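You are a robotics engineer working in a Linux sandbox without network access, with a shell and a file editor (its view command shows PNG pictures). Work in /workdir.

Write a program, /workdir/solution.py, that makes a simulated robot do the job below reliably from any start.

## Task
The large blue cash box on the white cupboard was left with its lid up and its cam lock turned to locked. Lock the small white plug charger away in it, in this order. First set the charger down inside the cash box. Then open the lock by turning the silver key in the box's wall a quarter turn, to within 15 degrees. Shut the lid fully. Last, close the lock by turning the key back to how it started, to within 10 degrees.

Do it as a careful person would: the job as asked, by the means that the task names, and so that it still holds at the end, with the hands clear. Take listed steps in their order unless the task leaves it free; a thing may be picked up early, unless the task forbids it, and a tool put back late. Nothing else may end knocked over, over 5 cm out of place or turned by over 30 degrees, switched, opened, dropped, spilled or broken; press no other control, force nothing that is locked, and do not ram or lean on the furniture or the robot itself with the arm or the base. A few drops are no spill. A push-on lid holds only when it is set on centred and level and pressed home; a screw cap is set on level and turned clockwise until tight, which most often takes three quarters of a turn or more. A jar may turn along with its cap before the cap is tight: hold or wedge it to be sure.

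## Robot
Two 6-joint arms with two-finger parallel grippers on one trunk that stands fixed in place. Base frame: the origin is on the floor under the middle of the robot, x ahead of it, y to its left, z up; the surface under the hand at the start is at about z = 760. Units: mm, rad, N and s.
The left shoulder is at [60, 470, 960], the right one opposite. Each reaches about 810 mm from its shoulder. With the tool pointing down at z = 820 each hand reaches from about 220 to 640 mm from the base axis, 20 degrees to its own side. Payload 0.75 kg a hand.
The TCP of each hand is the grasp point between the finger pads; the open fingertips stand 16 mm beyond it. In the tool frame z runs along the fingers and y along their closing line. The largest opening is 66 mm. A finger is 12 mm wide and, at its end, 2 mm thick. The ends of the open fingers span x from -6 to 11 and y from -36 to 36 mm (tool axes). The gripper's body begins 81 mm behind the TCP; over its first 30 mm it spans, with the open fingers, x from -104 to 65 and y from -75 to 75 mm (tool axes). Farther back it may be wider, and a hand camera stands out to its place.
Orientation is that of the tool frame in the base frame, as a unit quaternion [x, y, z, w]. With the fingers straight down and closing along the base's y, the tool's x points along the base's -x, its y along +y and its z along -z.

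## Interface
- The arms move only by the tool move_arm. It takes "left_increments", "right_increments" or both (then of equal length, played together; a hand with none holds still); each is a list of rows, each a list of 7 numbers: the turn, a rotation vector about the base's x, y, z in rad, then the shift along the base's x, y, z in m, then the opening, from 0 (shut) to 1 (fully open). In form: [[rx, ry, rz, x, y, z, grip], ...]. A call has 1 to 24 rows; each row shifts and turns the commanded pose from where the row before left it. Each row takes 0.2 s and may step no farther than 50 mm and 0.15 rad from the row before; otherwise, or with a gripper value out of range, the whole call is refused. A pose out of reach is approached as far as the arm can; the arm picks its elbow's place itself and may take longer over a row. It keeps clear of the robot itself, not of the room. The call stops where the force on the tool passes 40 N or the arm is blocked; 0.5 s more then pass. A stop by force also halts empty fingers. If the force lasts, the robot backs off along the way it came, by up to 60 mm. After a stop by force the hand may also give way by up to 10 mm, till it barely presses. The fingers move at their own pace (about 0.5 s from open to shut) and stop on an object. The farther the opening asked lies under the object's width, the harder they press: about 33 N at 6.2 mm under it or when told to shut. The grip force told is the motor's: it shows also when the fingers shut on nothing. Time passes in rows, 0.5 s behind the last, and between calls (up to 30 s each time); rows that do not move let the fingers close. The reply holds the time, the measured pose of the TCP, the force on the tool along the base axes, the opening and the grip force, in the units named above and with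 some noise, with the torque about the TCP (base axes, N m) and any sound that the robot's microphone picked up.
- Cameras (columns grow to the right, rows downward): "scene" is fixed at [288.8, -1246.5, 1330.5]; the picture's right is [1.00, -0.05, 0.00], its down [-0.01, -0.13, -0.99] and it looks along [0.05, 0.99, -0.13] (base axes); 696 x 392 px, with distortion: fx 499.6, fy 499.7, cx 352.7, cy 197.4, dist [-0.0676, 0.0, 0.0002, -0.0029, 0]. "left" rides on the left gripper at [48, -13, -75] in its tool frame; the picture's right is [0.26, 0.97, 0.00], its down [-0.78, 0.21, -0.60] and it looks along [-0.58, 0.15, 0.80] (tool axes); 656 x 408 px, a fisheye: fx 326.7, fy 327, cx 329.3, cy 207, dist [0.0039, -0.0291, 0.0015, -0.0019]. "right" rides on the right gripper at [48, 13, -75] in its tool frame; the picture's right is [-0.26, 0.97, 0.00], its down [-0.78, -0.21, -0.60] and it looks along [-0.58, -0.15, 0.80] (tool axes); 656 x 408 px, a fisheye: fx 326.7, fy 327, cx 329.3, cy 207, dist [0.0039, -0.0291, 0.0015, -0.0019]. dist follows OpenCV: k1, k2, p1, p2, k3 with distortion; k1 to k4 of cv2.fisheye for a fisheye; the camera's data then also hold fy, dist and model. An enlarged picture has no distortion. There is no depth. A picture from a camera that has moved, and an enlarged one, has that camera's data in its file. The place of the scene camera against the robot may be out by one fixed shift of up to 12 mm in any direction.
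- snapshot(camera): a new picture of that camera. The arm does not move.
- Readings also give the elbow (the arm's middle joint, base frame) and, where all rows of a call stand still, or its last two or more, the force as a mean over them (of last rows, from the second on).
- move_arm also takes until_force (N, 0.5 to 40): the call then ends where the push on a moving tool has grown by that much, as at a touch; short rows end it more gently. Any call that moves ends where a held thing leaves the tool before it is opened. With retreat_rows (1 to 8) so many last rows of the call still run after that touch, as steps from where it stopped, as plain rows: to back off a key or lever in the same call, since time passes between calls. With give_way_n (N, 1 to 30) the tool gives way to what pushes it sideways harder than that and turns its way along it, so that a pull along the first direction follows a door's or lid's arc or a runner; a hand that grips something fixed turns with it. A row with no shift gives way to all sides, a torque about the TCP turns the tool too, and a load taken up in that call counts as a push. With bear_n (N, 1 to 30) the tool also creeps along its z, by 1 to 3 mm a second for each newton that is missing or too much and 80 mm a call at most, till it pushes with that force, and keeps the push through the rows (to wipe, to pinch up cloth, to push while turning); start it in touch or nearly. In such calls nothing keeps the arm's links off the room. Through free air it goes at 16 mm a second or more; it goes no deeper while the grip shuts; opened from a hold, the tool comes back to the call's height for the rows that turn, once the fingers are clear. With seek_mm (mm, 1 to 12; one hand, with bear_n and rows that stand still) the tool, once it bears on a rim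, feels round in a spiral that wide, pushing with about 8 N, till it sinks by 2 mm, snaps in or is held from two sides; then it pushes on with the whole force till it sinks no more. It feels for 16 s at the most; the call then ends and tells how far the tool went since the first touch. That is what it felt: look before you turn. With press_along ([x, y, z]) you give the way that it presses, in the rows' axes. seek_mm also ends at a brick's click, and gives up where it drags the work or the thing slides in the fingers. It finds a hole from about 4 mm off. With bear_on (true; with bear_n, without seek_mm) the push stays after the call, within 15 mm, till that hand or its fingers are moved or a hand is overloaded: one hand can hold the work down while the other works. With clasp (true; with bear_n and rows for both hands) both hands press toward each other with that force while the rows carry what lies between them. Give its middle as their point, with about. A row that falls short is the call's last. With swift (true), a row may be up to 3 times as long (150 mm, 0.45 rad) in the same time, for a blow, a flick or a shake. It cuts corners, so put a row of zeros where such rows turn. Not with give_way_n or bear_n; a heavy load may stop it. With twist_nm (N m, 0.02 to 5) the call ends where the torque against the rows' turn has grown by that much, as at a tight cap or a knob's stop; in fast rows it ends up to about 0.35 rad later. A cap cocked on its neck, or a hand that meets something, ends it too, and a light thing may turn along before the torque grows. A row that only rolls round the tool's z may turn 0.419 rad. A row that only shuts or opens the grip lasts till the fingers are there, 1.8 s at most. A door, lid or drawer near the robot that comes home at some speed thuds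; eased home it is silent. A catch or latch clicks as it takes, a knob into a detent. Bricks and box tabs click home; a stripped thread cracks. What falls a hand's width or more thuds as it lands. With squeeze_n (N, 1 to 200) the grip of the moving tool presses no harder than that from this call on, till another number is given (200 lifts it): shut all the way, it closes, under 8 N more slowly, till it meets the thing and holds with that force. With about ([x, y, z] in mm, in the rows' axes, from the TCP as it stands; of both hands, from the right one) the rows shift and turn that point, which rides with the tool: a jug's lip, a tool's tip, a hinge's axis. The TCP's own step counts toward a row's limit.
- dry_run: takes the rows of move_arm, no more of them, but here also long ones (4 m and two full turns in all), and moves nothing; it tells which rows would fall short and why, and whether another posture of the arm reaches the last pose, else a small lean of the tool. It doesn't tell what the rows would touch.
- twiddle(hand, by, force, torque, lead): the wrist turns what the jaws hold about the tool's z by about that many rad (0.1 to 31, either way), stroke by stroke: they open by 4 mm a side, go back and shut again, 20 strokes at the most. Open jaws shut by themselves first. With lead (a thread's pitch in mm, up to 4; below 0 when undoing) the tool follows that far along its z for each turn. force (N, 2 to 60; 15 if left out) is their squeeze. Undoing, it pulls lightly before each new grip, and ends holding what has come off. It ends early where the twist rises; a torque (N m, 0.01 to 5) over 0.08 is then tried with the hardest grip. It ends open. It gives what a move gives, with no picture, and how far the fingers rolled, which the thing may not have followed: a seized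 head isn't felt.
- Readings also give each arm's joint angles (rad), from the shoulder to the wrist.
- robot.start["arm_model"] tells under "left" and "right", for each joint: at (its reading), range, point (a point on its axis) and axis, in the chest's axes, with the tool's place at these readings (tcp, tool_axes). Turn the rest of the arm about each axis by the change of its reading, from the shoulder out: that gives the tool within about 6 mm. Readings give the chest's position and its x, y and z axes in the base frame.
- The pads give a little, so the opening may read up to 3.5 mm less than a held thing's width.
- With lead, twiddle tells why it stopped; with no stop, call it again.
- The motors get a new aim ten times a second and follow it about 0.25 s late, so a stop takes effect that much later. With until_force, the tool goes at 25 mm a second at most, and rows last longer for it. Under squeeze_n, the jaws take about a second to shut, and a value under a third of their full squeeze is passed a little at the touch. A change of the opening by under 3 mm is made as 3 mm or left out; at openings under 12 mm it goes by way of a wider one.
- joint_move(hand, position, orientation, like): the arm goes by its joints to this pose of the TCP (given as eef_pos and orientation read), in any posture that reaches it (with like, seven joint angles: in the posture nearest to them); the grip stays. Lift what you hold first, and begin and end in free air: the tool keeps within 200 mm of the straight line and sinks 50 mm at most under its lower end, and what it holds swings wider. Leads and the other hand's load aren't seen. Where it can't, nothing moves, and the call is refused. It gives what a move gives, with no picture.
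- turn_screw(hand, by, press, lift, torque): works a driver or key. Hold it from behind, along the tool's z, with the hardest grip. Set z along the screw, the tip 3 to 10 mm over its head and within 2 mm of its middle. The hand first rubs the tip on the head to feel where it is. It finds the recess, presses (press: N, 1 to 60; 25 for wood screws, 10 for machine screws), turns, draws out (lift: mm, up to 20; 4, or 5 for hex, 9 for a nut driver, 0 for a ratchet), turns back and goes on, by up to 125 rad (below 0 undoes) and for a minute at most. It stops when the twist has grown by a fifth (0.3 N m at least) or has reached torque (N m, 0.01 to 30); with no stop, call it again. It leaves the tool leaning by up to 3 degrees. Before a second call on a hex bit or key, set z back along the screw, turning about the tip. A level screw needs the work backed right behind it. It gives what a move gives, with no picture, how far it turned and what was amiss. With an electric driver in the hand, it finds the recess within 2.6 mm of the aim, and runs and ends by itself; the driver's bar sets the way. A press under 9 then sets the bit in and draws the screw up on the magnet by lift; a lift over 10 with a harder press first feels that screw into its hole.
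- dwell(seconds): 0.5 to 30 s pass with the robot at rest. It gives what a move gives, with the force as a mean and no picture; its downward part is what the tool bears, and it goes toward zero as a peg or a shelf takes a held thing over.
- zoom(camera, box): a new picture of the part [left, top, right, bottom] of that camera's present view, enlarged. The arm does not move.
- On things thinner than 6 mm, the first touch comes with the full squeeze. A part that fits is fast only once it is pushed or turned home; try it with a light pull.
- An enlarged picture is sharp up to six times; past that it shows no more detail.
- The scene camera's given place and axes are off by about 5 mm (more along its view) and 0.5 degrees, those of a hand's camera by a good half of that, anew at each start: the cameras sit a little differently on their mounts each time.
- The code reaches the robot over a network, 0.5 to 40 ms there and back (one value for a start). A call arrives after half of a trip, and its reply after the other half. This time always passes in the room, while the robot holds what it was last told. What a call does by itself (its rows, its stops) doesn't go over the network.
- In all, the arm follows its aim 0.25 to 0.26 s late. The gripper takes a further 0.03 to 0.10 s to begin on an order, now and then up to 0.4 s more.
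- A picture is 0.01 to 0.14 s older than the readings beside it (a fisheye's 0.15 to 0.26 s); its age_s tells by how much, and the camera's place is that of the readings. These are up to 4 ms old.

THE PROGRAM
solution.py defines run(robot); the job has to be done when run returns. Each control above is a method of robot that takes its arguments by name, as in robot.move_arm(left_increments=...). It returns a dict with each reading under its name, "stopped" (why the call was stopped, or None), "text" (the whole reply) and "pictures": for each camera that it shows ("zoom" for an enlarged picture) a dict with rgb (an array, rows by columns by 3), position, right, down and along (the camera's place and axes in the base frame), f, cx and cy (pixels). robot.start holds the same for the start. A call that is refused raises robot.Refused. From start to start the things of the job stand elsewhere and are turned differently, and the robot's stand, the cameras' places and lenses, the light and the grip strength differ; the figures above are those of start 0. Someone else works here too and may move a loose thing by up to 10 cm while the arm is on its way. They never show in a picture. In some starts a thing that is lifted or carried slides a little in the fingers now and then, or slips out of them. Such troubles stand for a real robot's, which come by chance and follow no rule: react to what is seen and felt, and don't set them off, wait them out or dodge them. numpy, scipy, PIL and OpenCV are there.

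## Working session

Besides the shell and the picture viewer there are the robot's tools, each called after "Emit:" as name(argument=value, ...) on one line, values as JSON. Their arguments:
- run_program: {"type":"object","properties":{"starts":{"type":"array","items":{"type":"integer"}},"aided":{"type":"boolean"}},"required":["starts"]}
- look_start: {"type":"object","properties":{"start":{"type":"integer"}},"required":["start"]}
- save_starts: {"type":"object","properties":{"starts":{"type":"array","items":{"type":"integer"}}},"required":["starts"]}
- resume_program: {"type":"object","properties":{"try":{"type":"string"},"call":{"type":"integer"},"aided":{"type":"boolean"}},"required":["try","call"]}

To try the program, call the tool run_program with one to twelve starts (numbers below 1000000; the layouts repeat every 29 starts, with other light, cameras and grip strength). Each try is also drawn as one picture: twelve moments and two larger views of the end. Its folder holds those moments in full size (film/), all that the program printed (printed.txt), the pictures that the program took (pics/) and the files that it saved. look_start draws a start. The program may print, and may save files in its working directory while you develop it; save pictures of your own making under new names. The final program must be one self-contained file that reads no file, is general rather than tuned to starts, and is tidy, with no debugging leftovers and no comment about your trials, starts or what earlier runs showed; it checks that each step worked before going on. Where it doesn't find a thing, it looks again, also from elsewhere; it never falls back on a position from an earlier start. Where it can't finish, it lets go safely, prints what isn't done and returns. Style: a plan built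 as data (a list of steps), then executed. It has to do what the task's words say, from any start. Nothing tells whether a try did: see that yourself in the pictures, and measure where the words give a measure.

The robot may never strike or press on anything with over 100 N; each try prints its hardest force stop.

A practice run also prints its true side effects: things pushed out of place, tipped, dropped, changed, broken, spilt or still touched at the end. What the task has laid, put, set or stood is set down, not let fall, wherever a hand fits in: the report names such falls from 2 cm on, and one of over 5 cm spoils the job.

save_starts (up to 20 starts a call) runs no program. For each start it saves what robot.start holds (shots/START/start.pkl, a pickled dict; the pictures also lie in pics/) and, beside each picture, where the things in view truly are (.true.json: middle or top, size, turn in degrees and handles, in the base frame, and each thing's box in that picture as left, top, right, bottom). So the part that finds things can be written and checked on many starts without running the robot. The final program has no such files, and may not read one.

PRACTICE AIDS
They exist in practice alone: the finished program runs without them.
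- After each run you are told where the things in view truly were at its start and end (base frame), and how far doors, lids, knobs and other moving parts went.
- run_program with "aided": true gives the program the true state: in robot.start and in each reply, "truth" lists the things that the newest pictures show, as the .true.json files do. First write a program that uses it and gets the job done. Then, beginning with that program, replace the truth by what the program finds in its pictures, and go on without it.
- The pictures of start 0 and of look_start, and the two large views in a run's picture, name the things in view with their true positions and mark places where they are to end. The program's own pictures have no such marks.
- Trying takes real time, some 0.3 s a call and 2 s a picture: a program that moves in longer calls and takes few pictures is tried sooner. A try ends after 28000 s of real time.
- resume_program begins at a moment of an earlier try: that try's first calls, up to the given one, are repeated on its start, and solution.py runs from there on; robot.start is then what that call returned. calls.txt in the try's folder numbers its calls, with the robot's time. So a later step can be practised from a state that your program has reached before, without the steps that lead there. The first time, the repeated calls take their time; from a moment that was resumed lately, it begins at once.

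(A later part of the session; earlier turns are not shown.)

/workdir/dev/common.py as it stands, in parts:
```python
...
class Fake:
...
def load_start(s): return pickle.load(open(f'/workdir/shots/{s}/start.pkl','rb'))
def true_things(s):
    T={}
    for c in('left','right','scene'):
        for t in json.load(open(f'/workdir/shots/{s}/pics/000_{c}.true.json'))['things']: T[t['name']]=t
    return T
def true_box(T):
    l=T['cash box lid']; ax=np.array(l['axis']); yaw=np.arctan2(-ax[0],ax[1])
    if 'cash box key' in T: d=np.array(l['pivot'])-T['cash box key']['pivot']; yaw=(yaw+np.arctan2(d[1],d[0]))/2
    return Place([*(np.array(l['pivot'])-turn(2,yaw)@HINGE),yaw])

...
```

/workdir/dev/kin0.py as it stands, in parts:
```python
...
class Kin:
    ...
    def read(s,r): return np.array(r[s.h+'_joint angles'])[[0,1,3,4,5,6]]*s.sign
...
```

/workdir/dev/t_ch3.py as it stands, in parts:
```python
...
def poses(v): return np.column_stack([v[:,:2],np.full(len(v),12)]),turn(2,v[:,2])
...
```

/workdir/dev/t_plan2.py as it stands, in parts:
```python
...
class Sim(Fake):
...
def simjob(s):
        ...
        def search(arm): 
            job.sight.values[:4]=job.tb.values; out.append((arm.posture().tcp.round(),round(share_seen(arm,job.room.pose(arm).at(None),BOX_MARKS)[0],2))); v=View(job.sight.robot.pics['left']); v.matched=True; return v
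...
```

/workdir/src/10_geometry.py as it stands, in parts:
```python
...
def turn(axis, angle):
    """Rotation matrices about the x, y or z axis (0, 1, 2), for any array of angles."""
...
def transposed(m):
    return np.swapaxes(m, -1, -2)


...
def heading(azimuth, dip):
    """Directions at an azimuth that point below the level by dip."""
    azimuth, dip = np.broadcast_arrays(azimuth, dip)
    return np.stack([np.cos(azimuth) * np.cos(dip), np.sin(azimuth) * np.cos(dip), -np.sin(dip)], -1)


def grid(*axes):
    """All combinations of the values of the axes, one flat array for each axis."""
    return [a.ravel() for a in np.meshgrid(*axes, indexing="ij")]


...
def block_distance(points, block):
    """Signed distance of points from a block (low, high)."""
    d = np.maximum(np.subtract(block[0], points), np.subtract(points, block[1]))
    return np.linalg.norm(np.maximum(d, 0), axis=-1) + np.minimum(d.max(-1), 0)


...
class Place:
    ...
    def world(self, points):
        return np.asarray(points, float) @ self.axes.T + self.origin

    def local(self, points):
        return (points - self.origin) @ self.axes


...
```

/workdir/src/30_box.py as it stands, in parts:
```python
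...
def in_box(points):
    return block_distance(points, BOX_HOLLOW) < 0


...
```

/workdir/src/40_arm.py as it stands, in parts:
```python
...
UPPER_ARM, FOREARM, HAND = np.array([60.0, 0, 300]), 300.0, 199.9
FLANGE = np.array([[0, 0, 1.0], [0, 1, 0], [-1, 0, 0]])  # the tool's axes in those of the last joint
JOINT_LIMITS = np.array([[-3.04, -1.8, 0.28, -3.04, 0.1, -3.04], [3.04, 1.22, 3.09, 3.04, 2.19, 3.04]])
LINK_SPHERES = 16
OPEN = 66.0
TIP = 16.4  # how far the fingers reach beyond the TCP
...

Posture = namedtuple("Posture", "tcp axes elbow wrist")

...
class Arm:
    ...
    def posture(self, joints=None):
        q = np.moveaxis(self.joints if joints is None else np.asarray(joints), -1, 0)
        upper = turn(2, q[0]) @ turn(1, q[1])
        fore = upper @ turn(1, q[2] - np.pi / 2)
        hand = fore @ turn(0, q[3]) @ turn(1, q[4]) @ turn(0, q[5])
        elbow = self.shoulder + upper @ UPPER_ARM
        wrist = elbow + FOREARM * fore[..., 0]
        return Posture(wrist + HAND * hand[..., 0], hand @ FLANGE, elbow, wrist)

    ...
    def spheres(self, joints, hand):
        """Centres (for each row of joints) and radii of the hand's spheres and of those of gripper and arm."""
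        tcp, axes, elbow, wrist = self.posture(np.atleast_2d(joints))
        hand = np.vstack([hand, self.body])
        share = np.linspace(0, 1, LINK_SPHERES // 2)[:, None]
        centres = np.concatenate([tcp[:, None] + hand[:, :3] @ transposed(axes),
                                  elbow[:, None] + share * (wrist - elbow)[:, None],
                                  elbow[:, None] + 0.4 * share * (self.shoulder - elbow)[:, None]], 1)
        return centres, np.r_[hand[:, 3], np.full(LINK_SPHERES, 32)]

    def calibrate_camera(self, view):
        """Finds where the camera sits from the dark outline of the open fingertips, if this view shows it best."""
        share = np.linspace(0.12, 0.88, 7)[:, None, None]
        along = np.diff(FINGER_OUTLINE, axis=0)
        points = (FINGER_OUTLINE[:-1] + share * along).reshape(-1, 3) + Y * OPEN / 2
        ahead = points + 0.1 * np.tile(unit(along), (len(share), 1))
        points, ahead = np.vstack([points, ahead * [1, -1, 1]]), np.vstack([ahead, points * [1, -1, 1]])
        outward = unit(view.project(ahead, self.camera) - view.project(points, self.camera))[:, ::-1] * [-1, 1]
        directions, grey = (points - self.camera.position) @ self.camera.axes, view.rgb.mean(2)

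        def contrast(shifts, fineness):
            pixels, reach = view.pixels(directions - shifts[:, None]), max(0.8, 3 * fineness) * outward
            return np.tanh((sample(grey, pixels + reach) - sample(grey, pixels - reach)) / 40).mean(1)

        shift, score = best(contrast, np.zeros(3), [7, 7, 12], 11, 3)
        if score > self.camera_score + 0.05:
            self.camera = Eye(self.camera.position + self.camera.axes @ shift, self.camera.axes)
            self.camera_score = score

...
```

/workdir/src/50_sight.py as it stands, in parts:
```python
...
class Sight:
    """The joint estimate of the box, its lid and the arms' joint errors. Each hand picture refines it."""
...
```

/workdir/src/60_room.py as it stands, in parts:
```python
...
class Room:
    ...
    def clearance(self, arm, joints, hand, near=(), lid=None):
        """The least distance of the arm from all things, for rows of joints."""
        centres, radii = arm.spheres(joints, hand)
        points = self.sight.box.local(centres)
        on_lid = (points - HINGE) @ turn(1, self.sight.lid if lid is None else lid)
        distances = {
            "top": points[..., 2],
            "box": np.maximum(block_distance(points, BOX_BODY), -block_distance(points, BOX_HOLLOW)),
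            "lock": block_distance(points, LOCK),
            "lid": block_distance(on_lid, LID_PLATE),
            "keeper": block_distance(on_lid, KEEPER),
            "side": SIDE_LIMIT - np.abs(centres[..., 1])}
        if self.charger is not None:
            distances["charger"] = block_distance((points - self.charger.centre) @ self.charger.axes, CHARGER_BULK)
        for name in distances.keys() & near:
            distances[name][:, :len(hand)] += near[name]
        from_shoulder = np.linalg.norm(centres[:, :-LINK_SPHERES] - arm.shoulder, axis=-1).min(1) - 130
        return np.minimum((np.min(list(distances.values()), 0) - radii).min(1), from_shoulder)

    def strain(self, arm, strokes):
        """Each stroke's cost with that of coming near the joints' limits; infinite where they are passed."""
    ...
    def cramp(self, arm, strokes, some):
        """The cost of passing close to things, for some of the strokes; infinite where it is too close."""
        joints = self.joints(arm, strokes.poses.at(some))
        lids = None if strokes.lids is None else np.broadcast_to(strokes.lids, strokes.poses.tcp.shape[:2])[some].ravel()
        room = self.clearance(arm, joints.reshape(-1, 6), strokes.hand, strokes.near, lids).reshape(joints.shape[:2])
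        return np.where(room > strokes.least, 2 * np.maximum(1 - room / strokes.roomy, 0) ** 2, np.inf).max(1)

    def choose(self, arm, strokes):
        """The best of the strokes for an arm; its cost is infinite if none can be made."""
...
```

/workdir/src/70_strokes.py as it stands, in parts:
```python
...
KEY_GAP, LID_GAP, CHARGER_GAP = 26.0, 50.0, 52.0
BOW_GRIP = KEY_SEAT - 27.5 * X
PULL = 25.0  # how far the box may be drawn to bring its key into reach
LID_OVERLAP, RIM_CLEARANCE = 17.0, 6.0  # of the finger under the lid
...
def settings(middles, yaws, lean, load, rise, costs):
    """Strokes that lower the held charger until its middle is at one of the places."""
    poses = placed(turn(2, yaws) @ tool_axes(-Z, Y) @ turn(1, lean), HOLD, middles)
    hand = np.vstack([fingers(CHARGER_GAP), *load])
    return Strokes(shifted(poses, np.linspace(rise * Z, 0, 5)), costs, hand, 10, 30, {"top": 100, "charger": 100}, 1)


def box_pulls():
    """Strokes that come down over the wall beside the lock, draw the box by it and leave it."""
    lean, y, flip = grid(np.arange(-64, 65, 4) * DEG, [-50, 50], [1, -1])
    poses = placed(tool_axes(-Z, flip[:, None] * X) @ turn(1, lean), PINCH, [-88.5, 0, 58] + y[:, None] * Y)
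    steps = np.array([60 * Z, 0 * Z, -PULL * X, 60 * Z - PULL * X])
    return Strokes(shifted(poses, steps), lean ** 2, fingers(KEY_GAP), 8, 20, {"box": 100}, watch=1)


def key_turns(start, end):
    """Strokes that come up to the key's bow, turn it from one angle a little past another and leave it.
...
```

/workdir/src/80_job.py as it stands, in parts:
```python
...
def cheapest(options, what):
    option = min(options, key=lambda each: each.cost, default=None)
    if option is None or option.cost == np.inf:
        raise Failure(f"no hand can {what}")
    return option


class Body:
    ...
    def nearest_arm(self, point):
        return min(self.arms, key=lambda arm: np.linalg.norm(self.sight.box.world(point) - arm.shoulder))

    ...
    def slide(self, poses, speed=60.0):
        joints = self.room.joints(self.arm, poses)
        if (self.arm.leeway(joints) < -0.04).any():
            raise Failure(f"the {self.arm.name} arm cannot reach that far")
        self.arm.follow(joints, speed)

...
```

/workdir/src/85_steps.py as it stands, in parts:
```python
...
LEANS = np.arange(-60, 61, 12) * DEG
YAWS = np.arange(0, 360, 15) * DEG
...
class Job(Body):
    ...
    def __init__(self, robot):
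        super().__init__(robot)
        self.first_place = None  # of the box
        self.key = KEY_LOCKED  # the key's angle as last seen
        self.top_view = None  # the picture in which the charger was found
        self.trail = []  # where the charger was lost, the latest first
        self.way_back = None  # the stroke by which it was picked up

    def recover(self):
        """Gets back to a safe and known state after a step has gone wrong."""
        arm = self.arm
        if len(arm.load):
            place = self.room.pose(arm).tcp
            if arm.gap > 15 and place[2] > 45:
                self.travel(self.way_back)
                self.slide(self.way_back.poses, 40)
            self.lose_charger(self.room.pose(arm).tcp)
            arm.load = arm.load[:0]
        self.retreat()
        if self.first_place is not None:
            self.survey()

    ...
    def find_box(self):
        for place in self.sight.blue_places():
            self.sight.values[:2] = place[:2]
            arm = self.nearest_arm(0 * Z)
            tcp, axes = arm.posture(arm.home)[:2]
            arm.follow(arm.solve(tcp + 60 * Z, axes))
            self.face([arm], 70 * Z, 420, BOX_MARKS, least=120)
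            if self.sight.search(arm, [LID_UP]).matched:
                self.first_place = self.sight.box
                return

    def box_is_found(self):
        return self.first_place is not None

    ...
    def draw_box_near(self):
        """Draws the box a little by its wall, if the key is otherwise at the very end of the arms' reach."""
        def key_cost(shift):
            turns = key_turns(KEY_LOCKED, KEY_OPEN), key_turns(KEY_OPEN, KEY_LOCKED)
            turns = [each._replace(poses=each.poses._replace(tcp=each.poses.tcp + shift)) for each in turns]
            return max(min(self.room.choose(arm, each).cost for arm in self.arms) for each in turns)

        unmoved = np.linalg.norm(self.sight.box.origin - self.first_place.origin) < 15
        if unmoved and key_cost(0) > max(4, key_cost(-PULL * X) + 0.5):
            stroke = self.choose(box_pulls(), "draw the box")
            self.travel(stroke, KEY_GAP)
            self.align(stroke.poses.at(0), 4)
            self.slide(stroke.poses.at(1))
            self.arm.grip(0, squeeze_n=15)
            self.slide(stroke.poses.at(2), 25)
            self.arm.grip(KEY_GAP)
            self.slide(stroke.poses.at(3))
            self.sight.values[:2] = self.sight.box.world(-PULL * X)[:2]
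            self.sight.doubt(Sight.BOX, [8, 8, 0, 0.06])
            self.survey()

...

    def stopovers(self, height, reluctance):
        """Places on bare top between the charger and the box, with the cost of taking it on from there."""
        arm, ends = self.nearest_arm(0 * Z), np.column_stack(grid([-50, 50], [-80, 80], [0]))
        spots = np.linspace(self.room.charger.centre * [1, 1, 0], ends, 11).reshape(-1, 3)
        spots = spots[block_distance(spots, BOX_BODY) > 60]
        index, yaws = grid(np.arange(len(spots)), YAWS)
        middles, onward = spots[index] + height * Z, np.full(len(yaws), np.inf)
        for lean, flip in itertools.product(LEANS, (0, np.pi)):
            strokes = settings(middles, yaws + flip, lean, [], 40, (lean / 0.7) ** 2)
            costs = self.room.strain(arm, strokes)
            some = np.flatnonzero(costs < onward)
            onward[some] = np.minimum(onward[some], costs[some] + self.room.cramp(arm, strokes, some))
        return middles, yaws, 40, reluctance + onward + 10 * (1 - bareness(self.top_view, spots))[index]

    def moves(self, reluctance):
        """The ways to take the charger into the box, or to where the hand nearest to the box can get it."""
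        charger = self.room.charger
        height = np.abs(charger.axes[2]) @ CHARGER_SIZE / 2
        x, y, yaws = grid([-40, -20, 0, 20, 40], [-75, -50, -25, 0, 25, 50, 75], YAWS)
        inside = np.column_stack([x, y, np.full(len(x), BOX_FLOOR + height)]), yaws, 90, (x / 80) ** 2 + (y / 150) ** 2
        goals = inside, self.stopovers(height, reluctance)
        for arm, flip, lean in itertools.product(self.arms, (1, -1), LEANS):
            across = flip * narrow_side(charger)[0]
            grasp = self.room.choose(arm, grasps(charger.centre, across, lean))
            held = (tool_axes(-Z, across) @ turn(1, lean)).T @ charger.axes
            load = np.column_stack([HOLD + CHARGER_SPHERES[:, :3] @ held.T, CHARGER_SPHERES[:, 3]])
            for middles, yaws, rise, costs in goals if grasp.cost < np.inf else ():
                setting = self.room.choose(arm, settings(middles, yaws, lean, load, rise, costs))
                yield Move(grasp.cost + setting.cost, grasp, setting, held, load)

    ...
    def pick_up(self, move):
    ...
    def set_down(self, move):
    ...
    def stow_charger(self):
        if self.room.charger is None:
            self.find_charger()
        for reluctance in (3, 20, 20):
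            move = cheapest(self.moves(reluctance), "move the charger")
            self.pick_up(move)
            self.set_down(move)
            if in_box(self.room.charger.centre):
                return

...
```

View /workdir/dev/p.png

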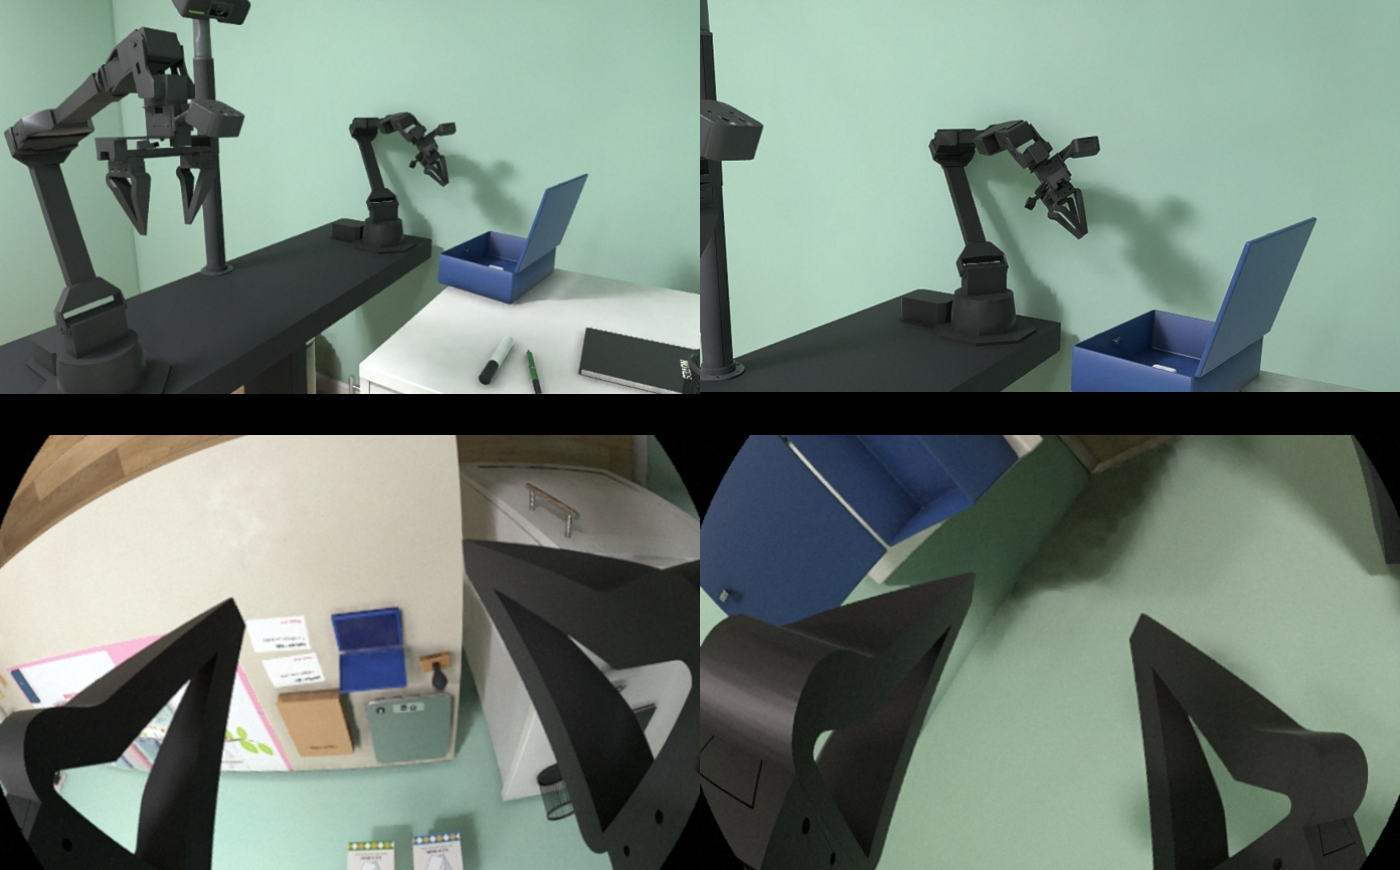

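```bash
cd /workdir && python3 - <<'E'
p='src/40_arm.py'; s=open(p).read()
s=s.replace('LINK_SPHERES = 16\n','LINK_RADII = np.array([32] * 7 + [45, 54])  # of spheres from the wrist to the elbow, and at the upper arm\'s crook\n')
s=s.replace('"tcp axes elbow wrist"','"tcp axes wrist elbow crook"')
s=s.replace("return Posture(wrist + HAND * hand[..., 0], hand @ FLANGE, elbow, wrist)","return Posture(wrist + HAND * hand[..., 0], hand @ FLANGE, wrist, elbow, elbow - UPPER_ARM[0] * upper[..., 0])")
old=s[s.index("        tcp, axes, elbow, wrist = self.posture(np"):s.index("    def calibrate_camera")]
new='''        tcp, axes, wrist, elbow, crook = self.posture(np.atleast_2d(joints))
        hand = np.vstack([hand, self.body])
        links = np.stack([*np.linspace(wrist, elbow, len(LINK_RADII) - 1), crook], 1)
        return np.hstack([tcp[:, None] + hand[:, :3] @ transposed(axes), links]), np.r_[hand[:, 3], LINK_RADII]

'''
s=s.replace(old,new); open(p,'w').write(s)
p='src/60_room.py'; s=open(p).read()
s=s.replace(":-LINK_SPHERES]",":-len(LINK_RADII)]"); open(p,'w').write(s)
E
cat dev/t_plan5.py; cat > dev/t_keycost.py <<'E'
exec(open('/workdir/dev/common.py').read())
def mk(s):
    J=Job(Fake(load_start(s))); T=true_things(s); b=true_box(T); J.sight.values[:4]=b.values; J.sight.values[4]=LID_STOP; return J,T,b
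if __name__=='__main__':
  for s in map(int,sys.argv[1:]) if len(sys.argv)>1 else range(29):
    J,T,b=mk(s); o=[]
    for shift in (0,-25*X):
      for a,e in((KEY_LOCKED,KEY_OPEN),(KEY_OPEN,KEY_LOCKED)):
        k=key_turns(a,e); k=k._replace(poses=k.poses._replace(tcp=k.poses.tcp+shift)); J.sight.values[:4]=b.values; c=min((J.room.choose(arm,k) for arm in J.arms),key=lambda c:c.cost)
        J.sight.values[:3]=b.world(shift*np.ones(3)); c=min((J.room.choose(arm,key_turns(a,e)) for arm in J.arms),key=lambda c:c.cost)
        o.append(f"{c.arm.name[0]} {c.cost:.1f} sw {-40+2*(c.index//38)} dip {16+c.index%38//2}" if c.cost<np.inf else 'inf')
    print(s,b.values[[0,1,3]]*[1,1,57.3]//1,T.get('marker pen',{}).get('centre',[0,0])[:2],o)
E
python3 dev/t_keycost.py
```

```text
exec(open('/workdir/dev/t_plan2.py').read().split("\nif __name__")[0].replace("s.job.arms[[x for x in k if 'incr' in x][0].split('_')[0]]","s.job.arms['right_increments' in k]").replace("job.arms.values()","job.arms"))
def bareness(v,s): return np.ones(len(s))
for s in map(int,sys.argv[1:]):
    job=simjob(s); job.sight.values[:4]=job.tb.values; job.sight.values[4]=LID_STOP; c=job.T['plug charger']; ax=turn(2,c['yaw']*DEG-job.tb.yaw)
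    job.room.charger=Charger(job.tb.local(np.array(c['centre'],float))*[1,1,0]+[0,0,11.5]-8.5*ax[:,0],ax,1); out=[]; t=time.time()
    def close_in(planned,poses,reach): return poses
    job.close_in=close_in; job.look=lambda: None
    for a in job.arms:
        def grip(o,a=a,**k): a.opening=o; a.gap=o or 35
        a.grip=grip
        def keep(f,a):
            def follow(*x,**k): g=a.gap; f(*x,**k); a.gap=a.opening or g
            return follow
        a.follow=keep(a.follow,a)
    try:
        for i in range(3):
            m=cheapest(job.moves([3,20,20][i]),'x'); z=m.setting.poses.axes[-1,:,2]; r0=job.sight.robot.rows
            job.pick_up(m); job.set_down(m)
            out.append(f"| {m.grasp.arm.name[0]} g{m.grasp.cost:.1f} s{m.setting.cost:.1f} lean {np.arccos(-z[2])/DEG:.0f} tilt {m.grasp.index//3*5-20} skew {m.grasp.index%3*15-15} to {job.tb.world(job.room.charger.centre)[:2].round()} rows {job.sight.robot.rows-r0}")
            if in_box(job.room.charger.centre): break
    except Failure as e: out.append(e)
    print(s,c['centre'][:2],*out,round(time.time()-t))
0 [510. 228.   1.] [0, 0] ['l 1.8 sw 0 dip 21', 'l 1.8 sw 2 dip 21', 'l 1.8 sw 0 dip 21', 'l 1.8 sw 2 dip 21']
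1 [550. 228.  15.] [0, 0] ['l 1.8 sw 0 dip 21', 'l 1.8 sw 0 dip 21', 'l 1.8 sw 0 dip 21', 'l 1.8 sw 0 dip 21']
2 [523. 258.  75.] [0, 0] ['r 2.1 sw 0 dip 21', 'r 2.1 sw 0 dip 21', 'r 1.9 sw 2 dip 21', 'r 1.9 sw 2 dip 21']
3 [554. 149.   1.] [0, 0] ['l 1.8 sw 0 dip 21', 'l 1.8 sw 0 dip 21', 'l 1.8 sw 0 dip 21', 'l 1.8 sw 2 dip 21']
4 [560. 180.   0.] [0, 0] ['l 1.8 sw 0 dip 21', 'l 1.8 sw 2 dip 21', 'l 1.8 sw 0 dip 21', 'l 1.8 sw 2 dip 21']
5 [485. 172. -10.] [0, 0] ['l 1.8 sw 2 dip 21', 'l 1.9 sw 2 dip 21', 'l 1.8 sw 2 dip 21', 'l 1.9 sw 2 dip 21']
6 [495. 267.  70.] [0, 0] ['r 2.2 sw 4 dip 21', 'r 2.1 sw 6 dip 21', 'r 2.1 sw 4 dip 21', 'r 2.0 sw 8 dip 21']
7 [548. 274.  60.] [0, 0] ['l 2.3 sw -6 dip 21', 'l 2.3 sw -6 dip 21', 'l 2.5 sw -8 dip 21', 'r 2.3 sw 12 dip 21']
8 [625. 234.  72.] [0, 0] ['r 5.3 sw -14 dip 19', 'r 5.6 sw -16 dip 20', 'r 2.6 sw -6 dip 20', 'r 2.7 sw -6 dip 21']
9 [609. 203. -67.] [0, 0] ['l 3.0 sw 2 dip 29', 'l 3.0 sw 0 dip 29', 'l 3.0 sw 2 dip 29', 'l 3.0 sw 0 dip 29']
10 [512. 202. -77.] [0, 0] ['l 3.0 sw 2 dip 29', 'l 3.0 sw 0 dip 29', 'l 3.0 sw 2 dip 29', 'l 3.0 sw 0 dip 29']
11 [525. 179.  -2.] [0, 0] ['l 1.8 sw 0 dip 21', 'l 1.8 sw 2 dip 21', 'l 1.8 sw 0 dip 21', 'l 1.8 sw 2 dip 21']
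12 [559. 257. -26.] [0, 0] ['l 2.7 sw 14 dip 21', 'l 2.5 sw 18 dip 22', 'l 2.7 sw 14 dip 21', 'l 2.5 sw 18 dip 22']
13 [544. 215. -80.] [0, 0] ['l 3.0 sw 2 dip 29', 'l 3.0 sw 0 dip 29', 'l 3.0 sw 2 dip 29', 'l 3.0 sw 0 dip 29']
14 [518. 252.  22.] [0, 0] ['l 1.8 sw 0 dip 21', 'l 1.8 sw 0 dip 21', 'l 1.8 sw 0 dip 21', 'l 1.8 sw 0 dip 21']
15 [543. 234.   7.] [0, 0] ['l 1.8 sw 0 dip 21', 'l 1.8 sw 2 dip 21', 'l 1.8 sw 0 dip 21', 'l 1.8 sw 2 dip 21']
16 [543. 219.  -3.] [0, 0] ['l 1.8 sw 0 dip 21', 'l 1.8 sw 2 dip 21', 'l 1.8 sw 0 dip 21', 'l 1.8 sw 2 dip 21']
17 [560. 180.   0.] [0, 0] ['l 1.8 sw 0 dip 21', 'l 1.8 sw 2 dip 21', 'l 1.8 sw 0 dip 21', 'l 1.8 sw 2 dip 21']
18 [548. 232.  33.] [0, 0] ['l 1.8 sw 0 dip 21', 'l 1.8 sw 0 dip 21', 'l 1.8 sw 0 dip 21', 'l 1.8 sw 0 dip 21']
19 [510. 232. -10.] [0, 0] ['l 1.9 sw 2 dip 21', 'l 1.9 sw 6 dip 21', 'l 1.9 sw 2 dip 21', 'l 1.9 sw 4 dip 21']
20 [581. 211.  -7.] [0, 0] ['l 1.8 sw 2 dip 21', 'l 1.9 sw 4 dip 21', 'l 1.8 sw 2 dip 21', 'l 1.9 sw 4 dip 21']
21 [547. 220.   9.] [0, 0] ['l 1.8 sw 0 dip 21', 'l 1.8 sw 2 dip 21', 'l 1.8 sw 0 dip 21', 'l 1.8 sw 2 dip 21']
22 [477. 275. -17.] [0, 0] ['l 2.3 sw 6 dip 20', 'l 2.2 sw 12 dip 21', 'l 2.6 sw 14 dip 20', 'l 2.3 sw 16 dip 21']
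23 [533. 195. -34.] [0, 0] ['l 2.8 sw 16 dip 21', 'l 2.6 sw 18 dip 22', 'l 2.8 sw 16 dip 21', 'l 2.6 sw 18 dip 22']
24 [510. 180.   0.] [0, 0] ['l 1.8 sw 0 dip 21', 'l 1.8 sw 2 dip 21', 'l 1.8 sw 0 dip 21', 'l 1.8 sw 2 dip 21']
25 [500. 232.  64.] [0, 0] ['r 2.4 sw 8 dip 21', 'r 2.1 sw 12 dip 21', 'r 2.3 sw 6 dip 20', 'r 2.1 sw 10 dip 21']
26 [510. 180.   0.] [0, 0] ['l 1.8 sw 0 dip 21', 'l 1.8 sw 2 dip 21', 'l 1.8 sw 0 dip 21', 'l 1.8 sw 2 dip 21']
27 [538. 187.  -4.] [0, 0] ['l 1.8 sw 0 dip 21', 'l 1.8 sw 2 dip 21', 'l 1.8 sw 0 dip 21', 'l 1.8 sw 2 dip 21']
28 [601. 229.  54.] [0, 0] ['l 2.7 sw -12 dip 21', 'r 2.5 sw 12 dip 21', 'r 2.7 sw 12 dip 21', 'r 2.3 sw 14 dip 21']
```

```bash
cd /workdir && cat > dev/t_k8.py <<'E'
exec(open('/workdir/dev/t_keycost.py').read().split("\nif __name__")[0])
J,T,b=mk(8); e=[e for e in pickle.load(open('runs/019_start8/log.pkl','rb')) if e['n']==62][0]
for vals in (e['values'],np.r_[b.values,LID_STOP,np.zeros(12)]):
  for arm in J.arms: arm.errors=vals[Sight.JOINTS[arm.name]]
  for sh in (0,25,35):
    J.sight.values[:17]=vals; J.sight.values[:3]=J.sight.box.world(-sh*X); o=[]
    for a,en in((KEY_LOCKED,KEY_OPEN),(KEY_OPEN,KEY_LOCKED)):
      for arm in J.arms:
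        c=J.room.choose(arm,key_turns(a,en)); o.append(f"{c.arm.name[0]} {c.cost:.1f} sw {-40+2*(c.index//38)} dip {16+c.index%38//2}" if c.cost<np.inf else 'inf')
    print(sh,o,[(round(J.room.choose(arm,box_pulls()).cost,1)) for arm in J.arms])
E
python3 dev/t_k8.py; cat dev/t_plan2.py | head -40
```

```text
0 ['l 8.4 sw -36 dip 21', 'inf', 'l 8.3 sw -36 dip 21', 'inf'] [np.float64(0.8), inf]
25 ['l 9.7 sw -40 dip 21', 'r 3.0 sw -8 dip 20', 'l 9.5 sw -40 dip 21', 'r 3.0 sw -8 dip 20'] [np.float64(0.8), inf]
35 ['l 10.4 sw -40 dip 21', 'r 2.5 sw -6 dip 21', 'l 10.2 sw -40 dip 21', 'r 2.5 sw -4 dip 21'] [np.float64(0.8), inf]
0 ['l 8.5 sw -36 dip 21', 'r 5.3 sw -14 dip 19', 'l 8.4 sw -36 dip 21', 'r 5.6 sw -16 dip 20'] [np.float64(0.8), inf]
25 ['l 9.8 sw -40 dip 21', 'r 2.6 sw -6 dip 20', 'l 9.6 sw -40 dip 21', 'r 2.7 sw -6 dip 21'] [np.float64(0.8), inf]
35 ['l 10.8 sw -40 dip 20', 'r 2.3 sw -4 dip 21', 'l 10.7 sw -40 dip 21', 'r 2.3 sw -4 dip 21'] [np.float64(0.8), inf]
exec(open('/workdir/dev/common.py').read())
class Sim(Fake):
    def move_arm(s,**k):
        a=s.job.arms[[x for x in k if 'incr' in x][0].split('_')[0]]; rows=np.array(k[a.name+'_increments'])
        assert np.linalg.norm(rows[:,3:6],axis=1).max()<.05 and np.linalg.norm(rows[:,:3],axis=1).max()<.15,rows
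        s.rows+=len(rows); return dict(stopped=None)
def simjob(s):
    r=Sim(load_start(s)); r.rows=0; job=r.job=Job(r); T=true_things(s); job.T=T; job.tb=true_box(T)
    for a in job.arms.values():
        def follow(path,speed=150,opening=None,rest=1,a=a,**k):
            a.note=lambda rep: None; Arm.follow(a,path,speed,opening,rest,**k)
            if len(path): a.read=np.reshape(path,(-1,6))[-1]
            a.gap=a.opening; a.aim=a.read
        a.follow=follow
    return job
if __name__=='__main__':
  for s in range(29):
    job=simjob(s); t=time.time(); out=[]
    try:
        def search(arm): 
            job.sight.values[:4]=job.tb.values; out.append((arm.posture().tcp.round(),round(share_seen(arm,job.room.pose(arm).at(None),BOX_MARKS)[0],2))); v=View(job.sight.robot.pics['left']); v.matched=True; return v
        job.sight.search=search; job.find_box()
        for name, spot in LOOKOUTS:
            arm, target = job.arms[name], job.on_top([spot])[0]; w=np.pad(around(target, 130)[::40], [(0, 0), (0, 1)]); r0=job.sight.robot.rows
            job.face(arm, target, 300, w); p=job.room.pose(arm).at(None); out.append(f"{share_seen(arm,p,w)[0]:.2f}/{share_seen(arm,p,BOX_MARKS)[0]:.2f}/{job.sight.robot.rows-r0}")
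    except Failure as e: out.append(e)
    print(s,*out,round(time.time()-t,1))
```

```bash
cd /workdir && python3 - <<'E'
p='src/85_steps.py'; s=open(p).read()
s=s.replace("""        self.first_place = None  # of the box
""","""        self.box_found = self.box_drawn = False
""")
s=s.replace("if self.first_place is not None:","if self.box_found:")
s=s.replace("""            if self.sight.search(arm, [LID_UP]).matched:
                self.first_place = self.sight.box
                return
""","""            self.box_found = self.sight.search(arm, [LID_UP]).matched
            if self.box_found:
                return
""").replace("return self.first_place is not None","return self.box_found")
s=s.replace("""        unmoved = np.linalg.norm(self.sight.box.origin - self.first_place.origin) < 15
        if unmoved and key_cost""","""        if not self.box_drawn and key_cost""")
s=s.replace("""            self.slide(stroke.poses.at(2), 25)
            self.arm.grip(KEY_GAP)""","""            self.box_drawn = True
            self.slide(stroke.poses.at(2), 25)
            self.arm.grip(KEY_GAP)""")
old=s[s.index("    def stopovers"):s.index("    def moves")]
new='''    def stopovers(self, height, reluctance):
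        """Places on bare top between the charger and the box, with the cost of taking it on from there.

        The far hand can only pass it on, and gets the farther the more its fingers lean.
        """
        near, ends = self.nearest_arm(0 * Z), np.column_stack(grid([-50, 50], [-80, 80], [0]))
        spots = np.linspace(self.room.charger.centre * [1, 1, 0], ends, 11).reshape(-1, 3)
        spots = spots[block_distance(spots, BOX_BODY) > 60]
        index, yaws = grid(np.arange(len(spots)), YAWS)
        middles, onward = spots[index] + height * Z, np.full(len(yaws), np.inf)
        for arm, lean, flip in itertools.product(self.arms, LEANS, (0, np.pi)):
            cost = (lean / 0.7) ** 2 if arm is near else 25 - 12 * abs(lean)
            strokes = settings(middles, yaws + flip, lean, [], 40, cost)
            costs = self.room.strain(arm, strokes)
            some = np.flatnonzero(costs < onward)
            onward[some] = np.minimum(onward[some], costs[some] + self.room.cramp(arm, strokes, some))
        return middles, yaws, 40, reluctance + onward + 10 * (1 - bareness(self.top_view, spots))[index]

'''
s=s.replace(old,new); s=s.replace("for reluctance in (3, 20, 20):","for reluctance in (3, 20, 20, 20):"); open(p,'w').write(s)
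p='src/70_strokes.py'; s=open(p).read(); s=s.replace("PULL = 25.0","PULL = 30.0"); open(p,'w').write(s)
E
cat > dev/t_plan8.py <<'E'
exec(open('/workdir/dev/t_plan2.py').read().split("\nif __name__")[0].replace("s.job.arms[[x for x in k if 'incr' in x][0].split('_')[0]]","s.job.arms['right_increments' in k]").replace("job.arms.values()","job.arms"))
from multiprocessing import Pool
def bareness(v,s): return np.ones(len(s))
def one(a):
    s,k=a; job=simjob(s); job.sight.values[:4]=job.tb.values; job.sight.values[4]=LID_STOP; c=job.T['plug charger']; ax=turn(2,c['yaw']*DEG-job.tb.yaw); rng=np.random.default_rng(100*s+k)
    w=np.array(c['centre'],float); front=min(w[0]-25,job.tb.origin[0]-60)
    while k:
        w=np.array(c['centre'],float)+rng.uniform(50,100)*heading(rng.uniform(0,7),0)
        if w[0]>front+20 and w[1]>-215 and block_distance(job.tb.local(w),BOX_BODY)>45: break
    job.room.charger=Charger(job.tb.local(w)*[1,1,0]+[0,0,11.5]-8.5*ax[:,0],ax,1); out=[]; t=time.time()
    job.close_in=lambda planned,poses: poses; job.look=lambda: None
    for a in job.arms:
        def grip(o,a=a,**k): a.opening=o; a.gap=o or 35
        a.grip=grip
        def keep(f,a):
            def follow(*x,**k): g=a.gap; f(*x,**k); a.gap=a.opening or g
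            return follow
        a.follow=keep(a.follow,a)
    ok=False
    try:
        for i in range(4):
            m=cheapest(job.moves([3,20,20,20][i]),'x'); z=m.setting.poses.axes[-1,:,2]
            job.pick_up(m); job.set_down(m)
            out.append(f"| {m.grasp.arm.name[0]} g{m.grasp.cost:.1f} s{m.setting.cost:.1f} l{np.arccos(-z[2])/DEG:.0f} t{m.grasp.index//3*5-20} k{m.grasp.index%3*15-15} to {job.tb.world(job.room.charger.centre)[:2].round()}")
            if in_box(job.room.charger.centre): ok=True; break
    except Failure as e: out.append(str(e))
    return ok,len(out),(s,k,w[:2].round(),c['yaw'],*out,round(time.time()-t))
if __name__=='__main__':
    with Pool(2) as p: R=p.map(one,eval(sys.argv[1]),1)
    print('ok',sum(r[0] for r in R),len(R),'hops',np.bincount([r[1] for r in R if r[0]]),'time',max(r[2][-1] for r in R))
    for r in R:
        if not r[0] or r[1]>2: print(*r[2])
E
export OMP_NUM_THREADS=1 OPENBLAS_NUM_THREADS=1; time python3 dev/t_plan8.py "[(s,k) for s in range(29) for k in range(5)]"
```

```text
ok 128 145 hops [ 0 94 33  1] time 6
3 2 [582. -84.] -64.0 | r g3.3 s19.5 l36 t-10 k-15 to [564. -48.] | r g1.3 s36.2 l36 t0 k0 to [558. -36.] | r g1.3 s36.2 l36 t0 k0 to [558. -36.] | r g1.3 s36.2 l36 t0 k0 to [558. -36.] 1
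3 3 [574. -78.] -64.0 | r g3.3 s19.5 l36 t-15 k0 to [558. -43.] | r g1.3 s36.3 l36 t0 k0 to [558. -43.] | r g1.3 s36.3 l36 t0 k0 to [558. -43.] | r g1.3 s36.3 l36 t0 k0 to [558. -43.] 1
3 4 [ 586. -139.] -64.0 | r g2.0 s19.8 l24 t-15 k0 to [ 575. -112.] | r g0.9 s36.6 l24 t0 k0 to [554. -58.] | r g1.0 s36.6 l24 t0 k0 to [554. -58.] | r g1.0 s36.6 l24 t0 k0 to [554. -58.] 2
7 1 [594.  -3.] -114.0 | r g2.5 s20.5 l48 t0 k0 to [597.   5.] | r g2.3 s37.2 l48 t0 k0 to [597.   5.] | r g2.3 s37.2 l48 t0 k0 to [597.   5.] | r g2.3 s37.2 l48 t0 k0 to [597.   5.] 2
8 2 [ 592. -128.] -62.0 | r g2.8 s19.9 l24 t-15 k0 to [ 588. -120.] | r g1.3 s36.1 l36 t0 k0 to [ 588. -120.] | r g1.0 s36.0 l36 t0 k0 to [ 588. -120.] | r g1.0 s36.0 l36 t0 k0 to [ 588. -120.] 3
8 4 [622. -96.] -62.0 | r g5.2 s20.0 l36 t-20 k-15 to [618. -88.] | r g1.6 s36.8 l36 t0 k0 to [618. -88.] | r g1.6 s36.8 l36 t0 k0 to [618. -88.] | r g1.6 s36.8 l36 t0 k0 to [618. -88.] 3
9 1 [ 594. -143.] 12.0 | r g1.5 s19.7 l24 t0 k0 to [ 586. -145.] | r g0.9 s36.5 l24 t0 k0 to [ 586. -145.] | r g0.9 s36.5 l24 t0 k0 to [ 586. -145.] | r g0.9 s36.5 l24 t0 k0 to [ 586. -145.] 3
10 1 [ 576. -138.] -82.0 | r g1.5 s8.1 l36 t-5 k0 to [524. -24.] no clear way was found for the left arm 4
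11 1 [596. -65.] 67.0 | r g1.6 s19.8 l36 t0 k0 to [557. -21.] | r g1.4 s36.5 l36 t0 k0 to [557. -21.] | r g1.4 s36.5 l36 t0 k0 to [557. -21.] | r g1.4 s36.5 l36 t0 k0 to [557. -21.] 2
13 1 [ 602. -150.] -179.0 | r g2.0 s19.7 l36 t0 k0 to [556. -29.] | r g2.2 s25.0 l48 t5 k0 to [548. -11.] | l g3.2 s1.6 l48 t5 k0 to [569. 220.] 5
13 3 [601. -66.] -179.0 | r g2.9 s19.9 l48 t5 k0 to [569.  -1.] | r g2.1 s36.6 l48 t0 k0 to [569.  -1.] | r g2.1 s36.6 l48 t0 k0 to [569.  -1.] | r g2.1 s36.6 l48 t0 k0 to [569.  -1.] 3
17 2 [ 568. -108.] 96.0 | r g1.2 s19.2 l36 t-5 k0 to [ 569. -117.] | r g1.1 s35.9 l36 t0 k0 to [ 569. -117.] | r g1.1 s35.9 l36 t0 k0 to [ 569. -117.] | r g1.1 s35.9 l36 t0 k0 to [ 569. -117.] 3
18 1 [613.  43.] -73.0 no hand can x 0
27 1 [610.  -7.] 138.0 no hand can x 0
27 4 [575.  10.] 138.0 no hand can x 0
28 1 [ 637. -109.] -131.0 | r g2.1 s20.7 l36 t0 k0 to [ 643. -103.] | r g1.9 s37.5 l36 t0 k0 to [ 643. -103.] | r g1.9 s37.5 l36 t0 k0 to [ 643. -103.] | r g1.9 s37.5 l36 t0 k0 to [ 643. -103.] 2
28 2 [619. -67.] -131.0 | r g2.6 s20.3 l48 t0 k0 to [613. -31.] | r g2.2 s37.0 l48 t0 k0 to [613. -31.] | r g2.2 s37.0 l48 t0 k0 to [613. -31.] | r g2.2 s37.0 l48 t0 k0 to [613. -31.] 2
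28 3 [599. -37.] -131.0 | r g2.3 s20.2 l48 t0 k0 to [605. -31.] | r g2.2 s37.0 l48 t0 k0 to [605. -31.] | r g2.2 s37.0 l48 t0 k0 to [605. -31.] | r g2.2 s37.0 l48 t0 k0 to [605. -31.] 2
real	2m23.398s
user	4m41.852s
sys	0m0.951s
```

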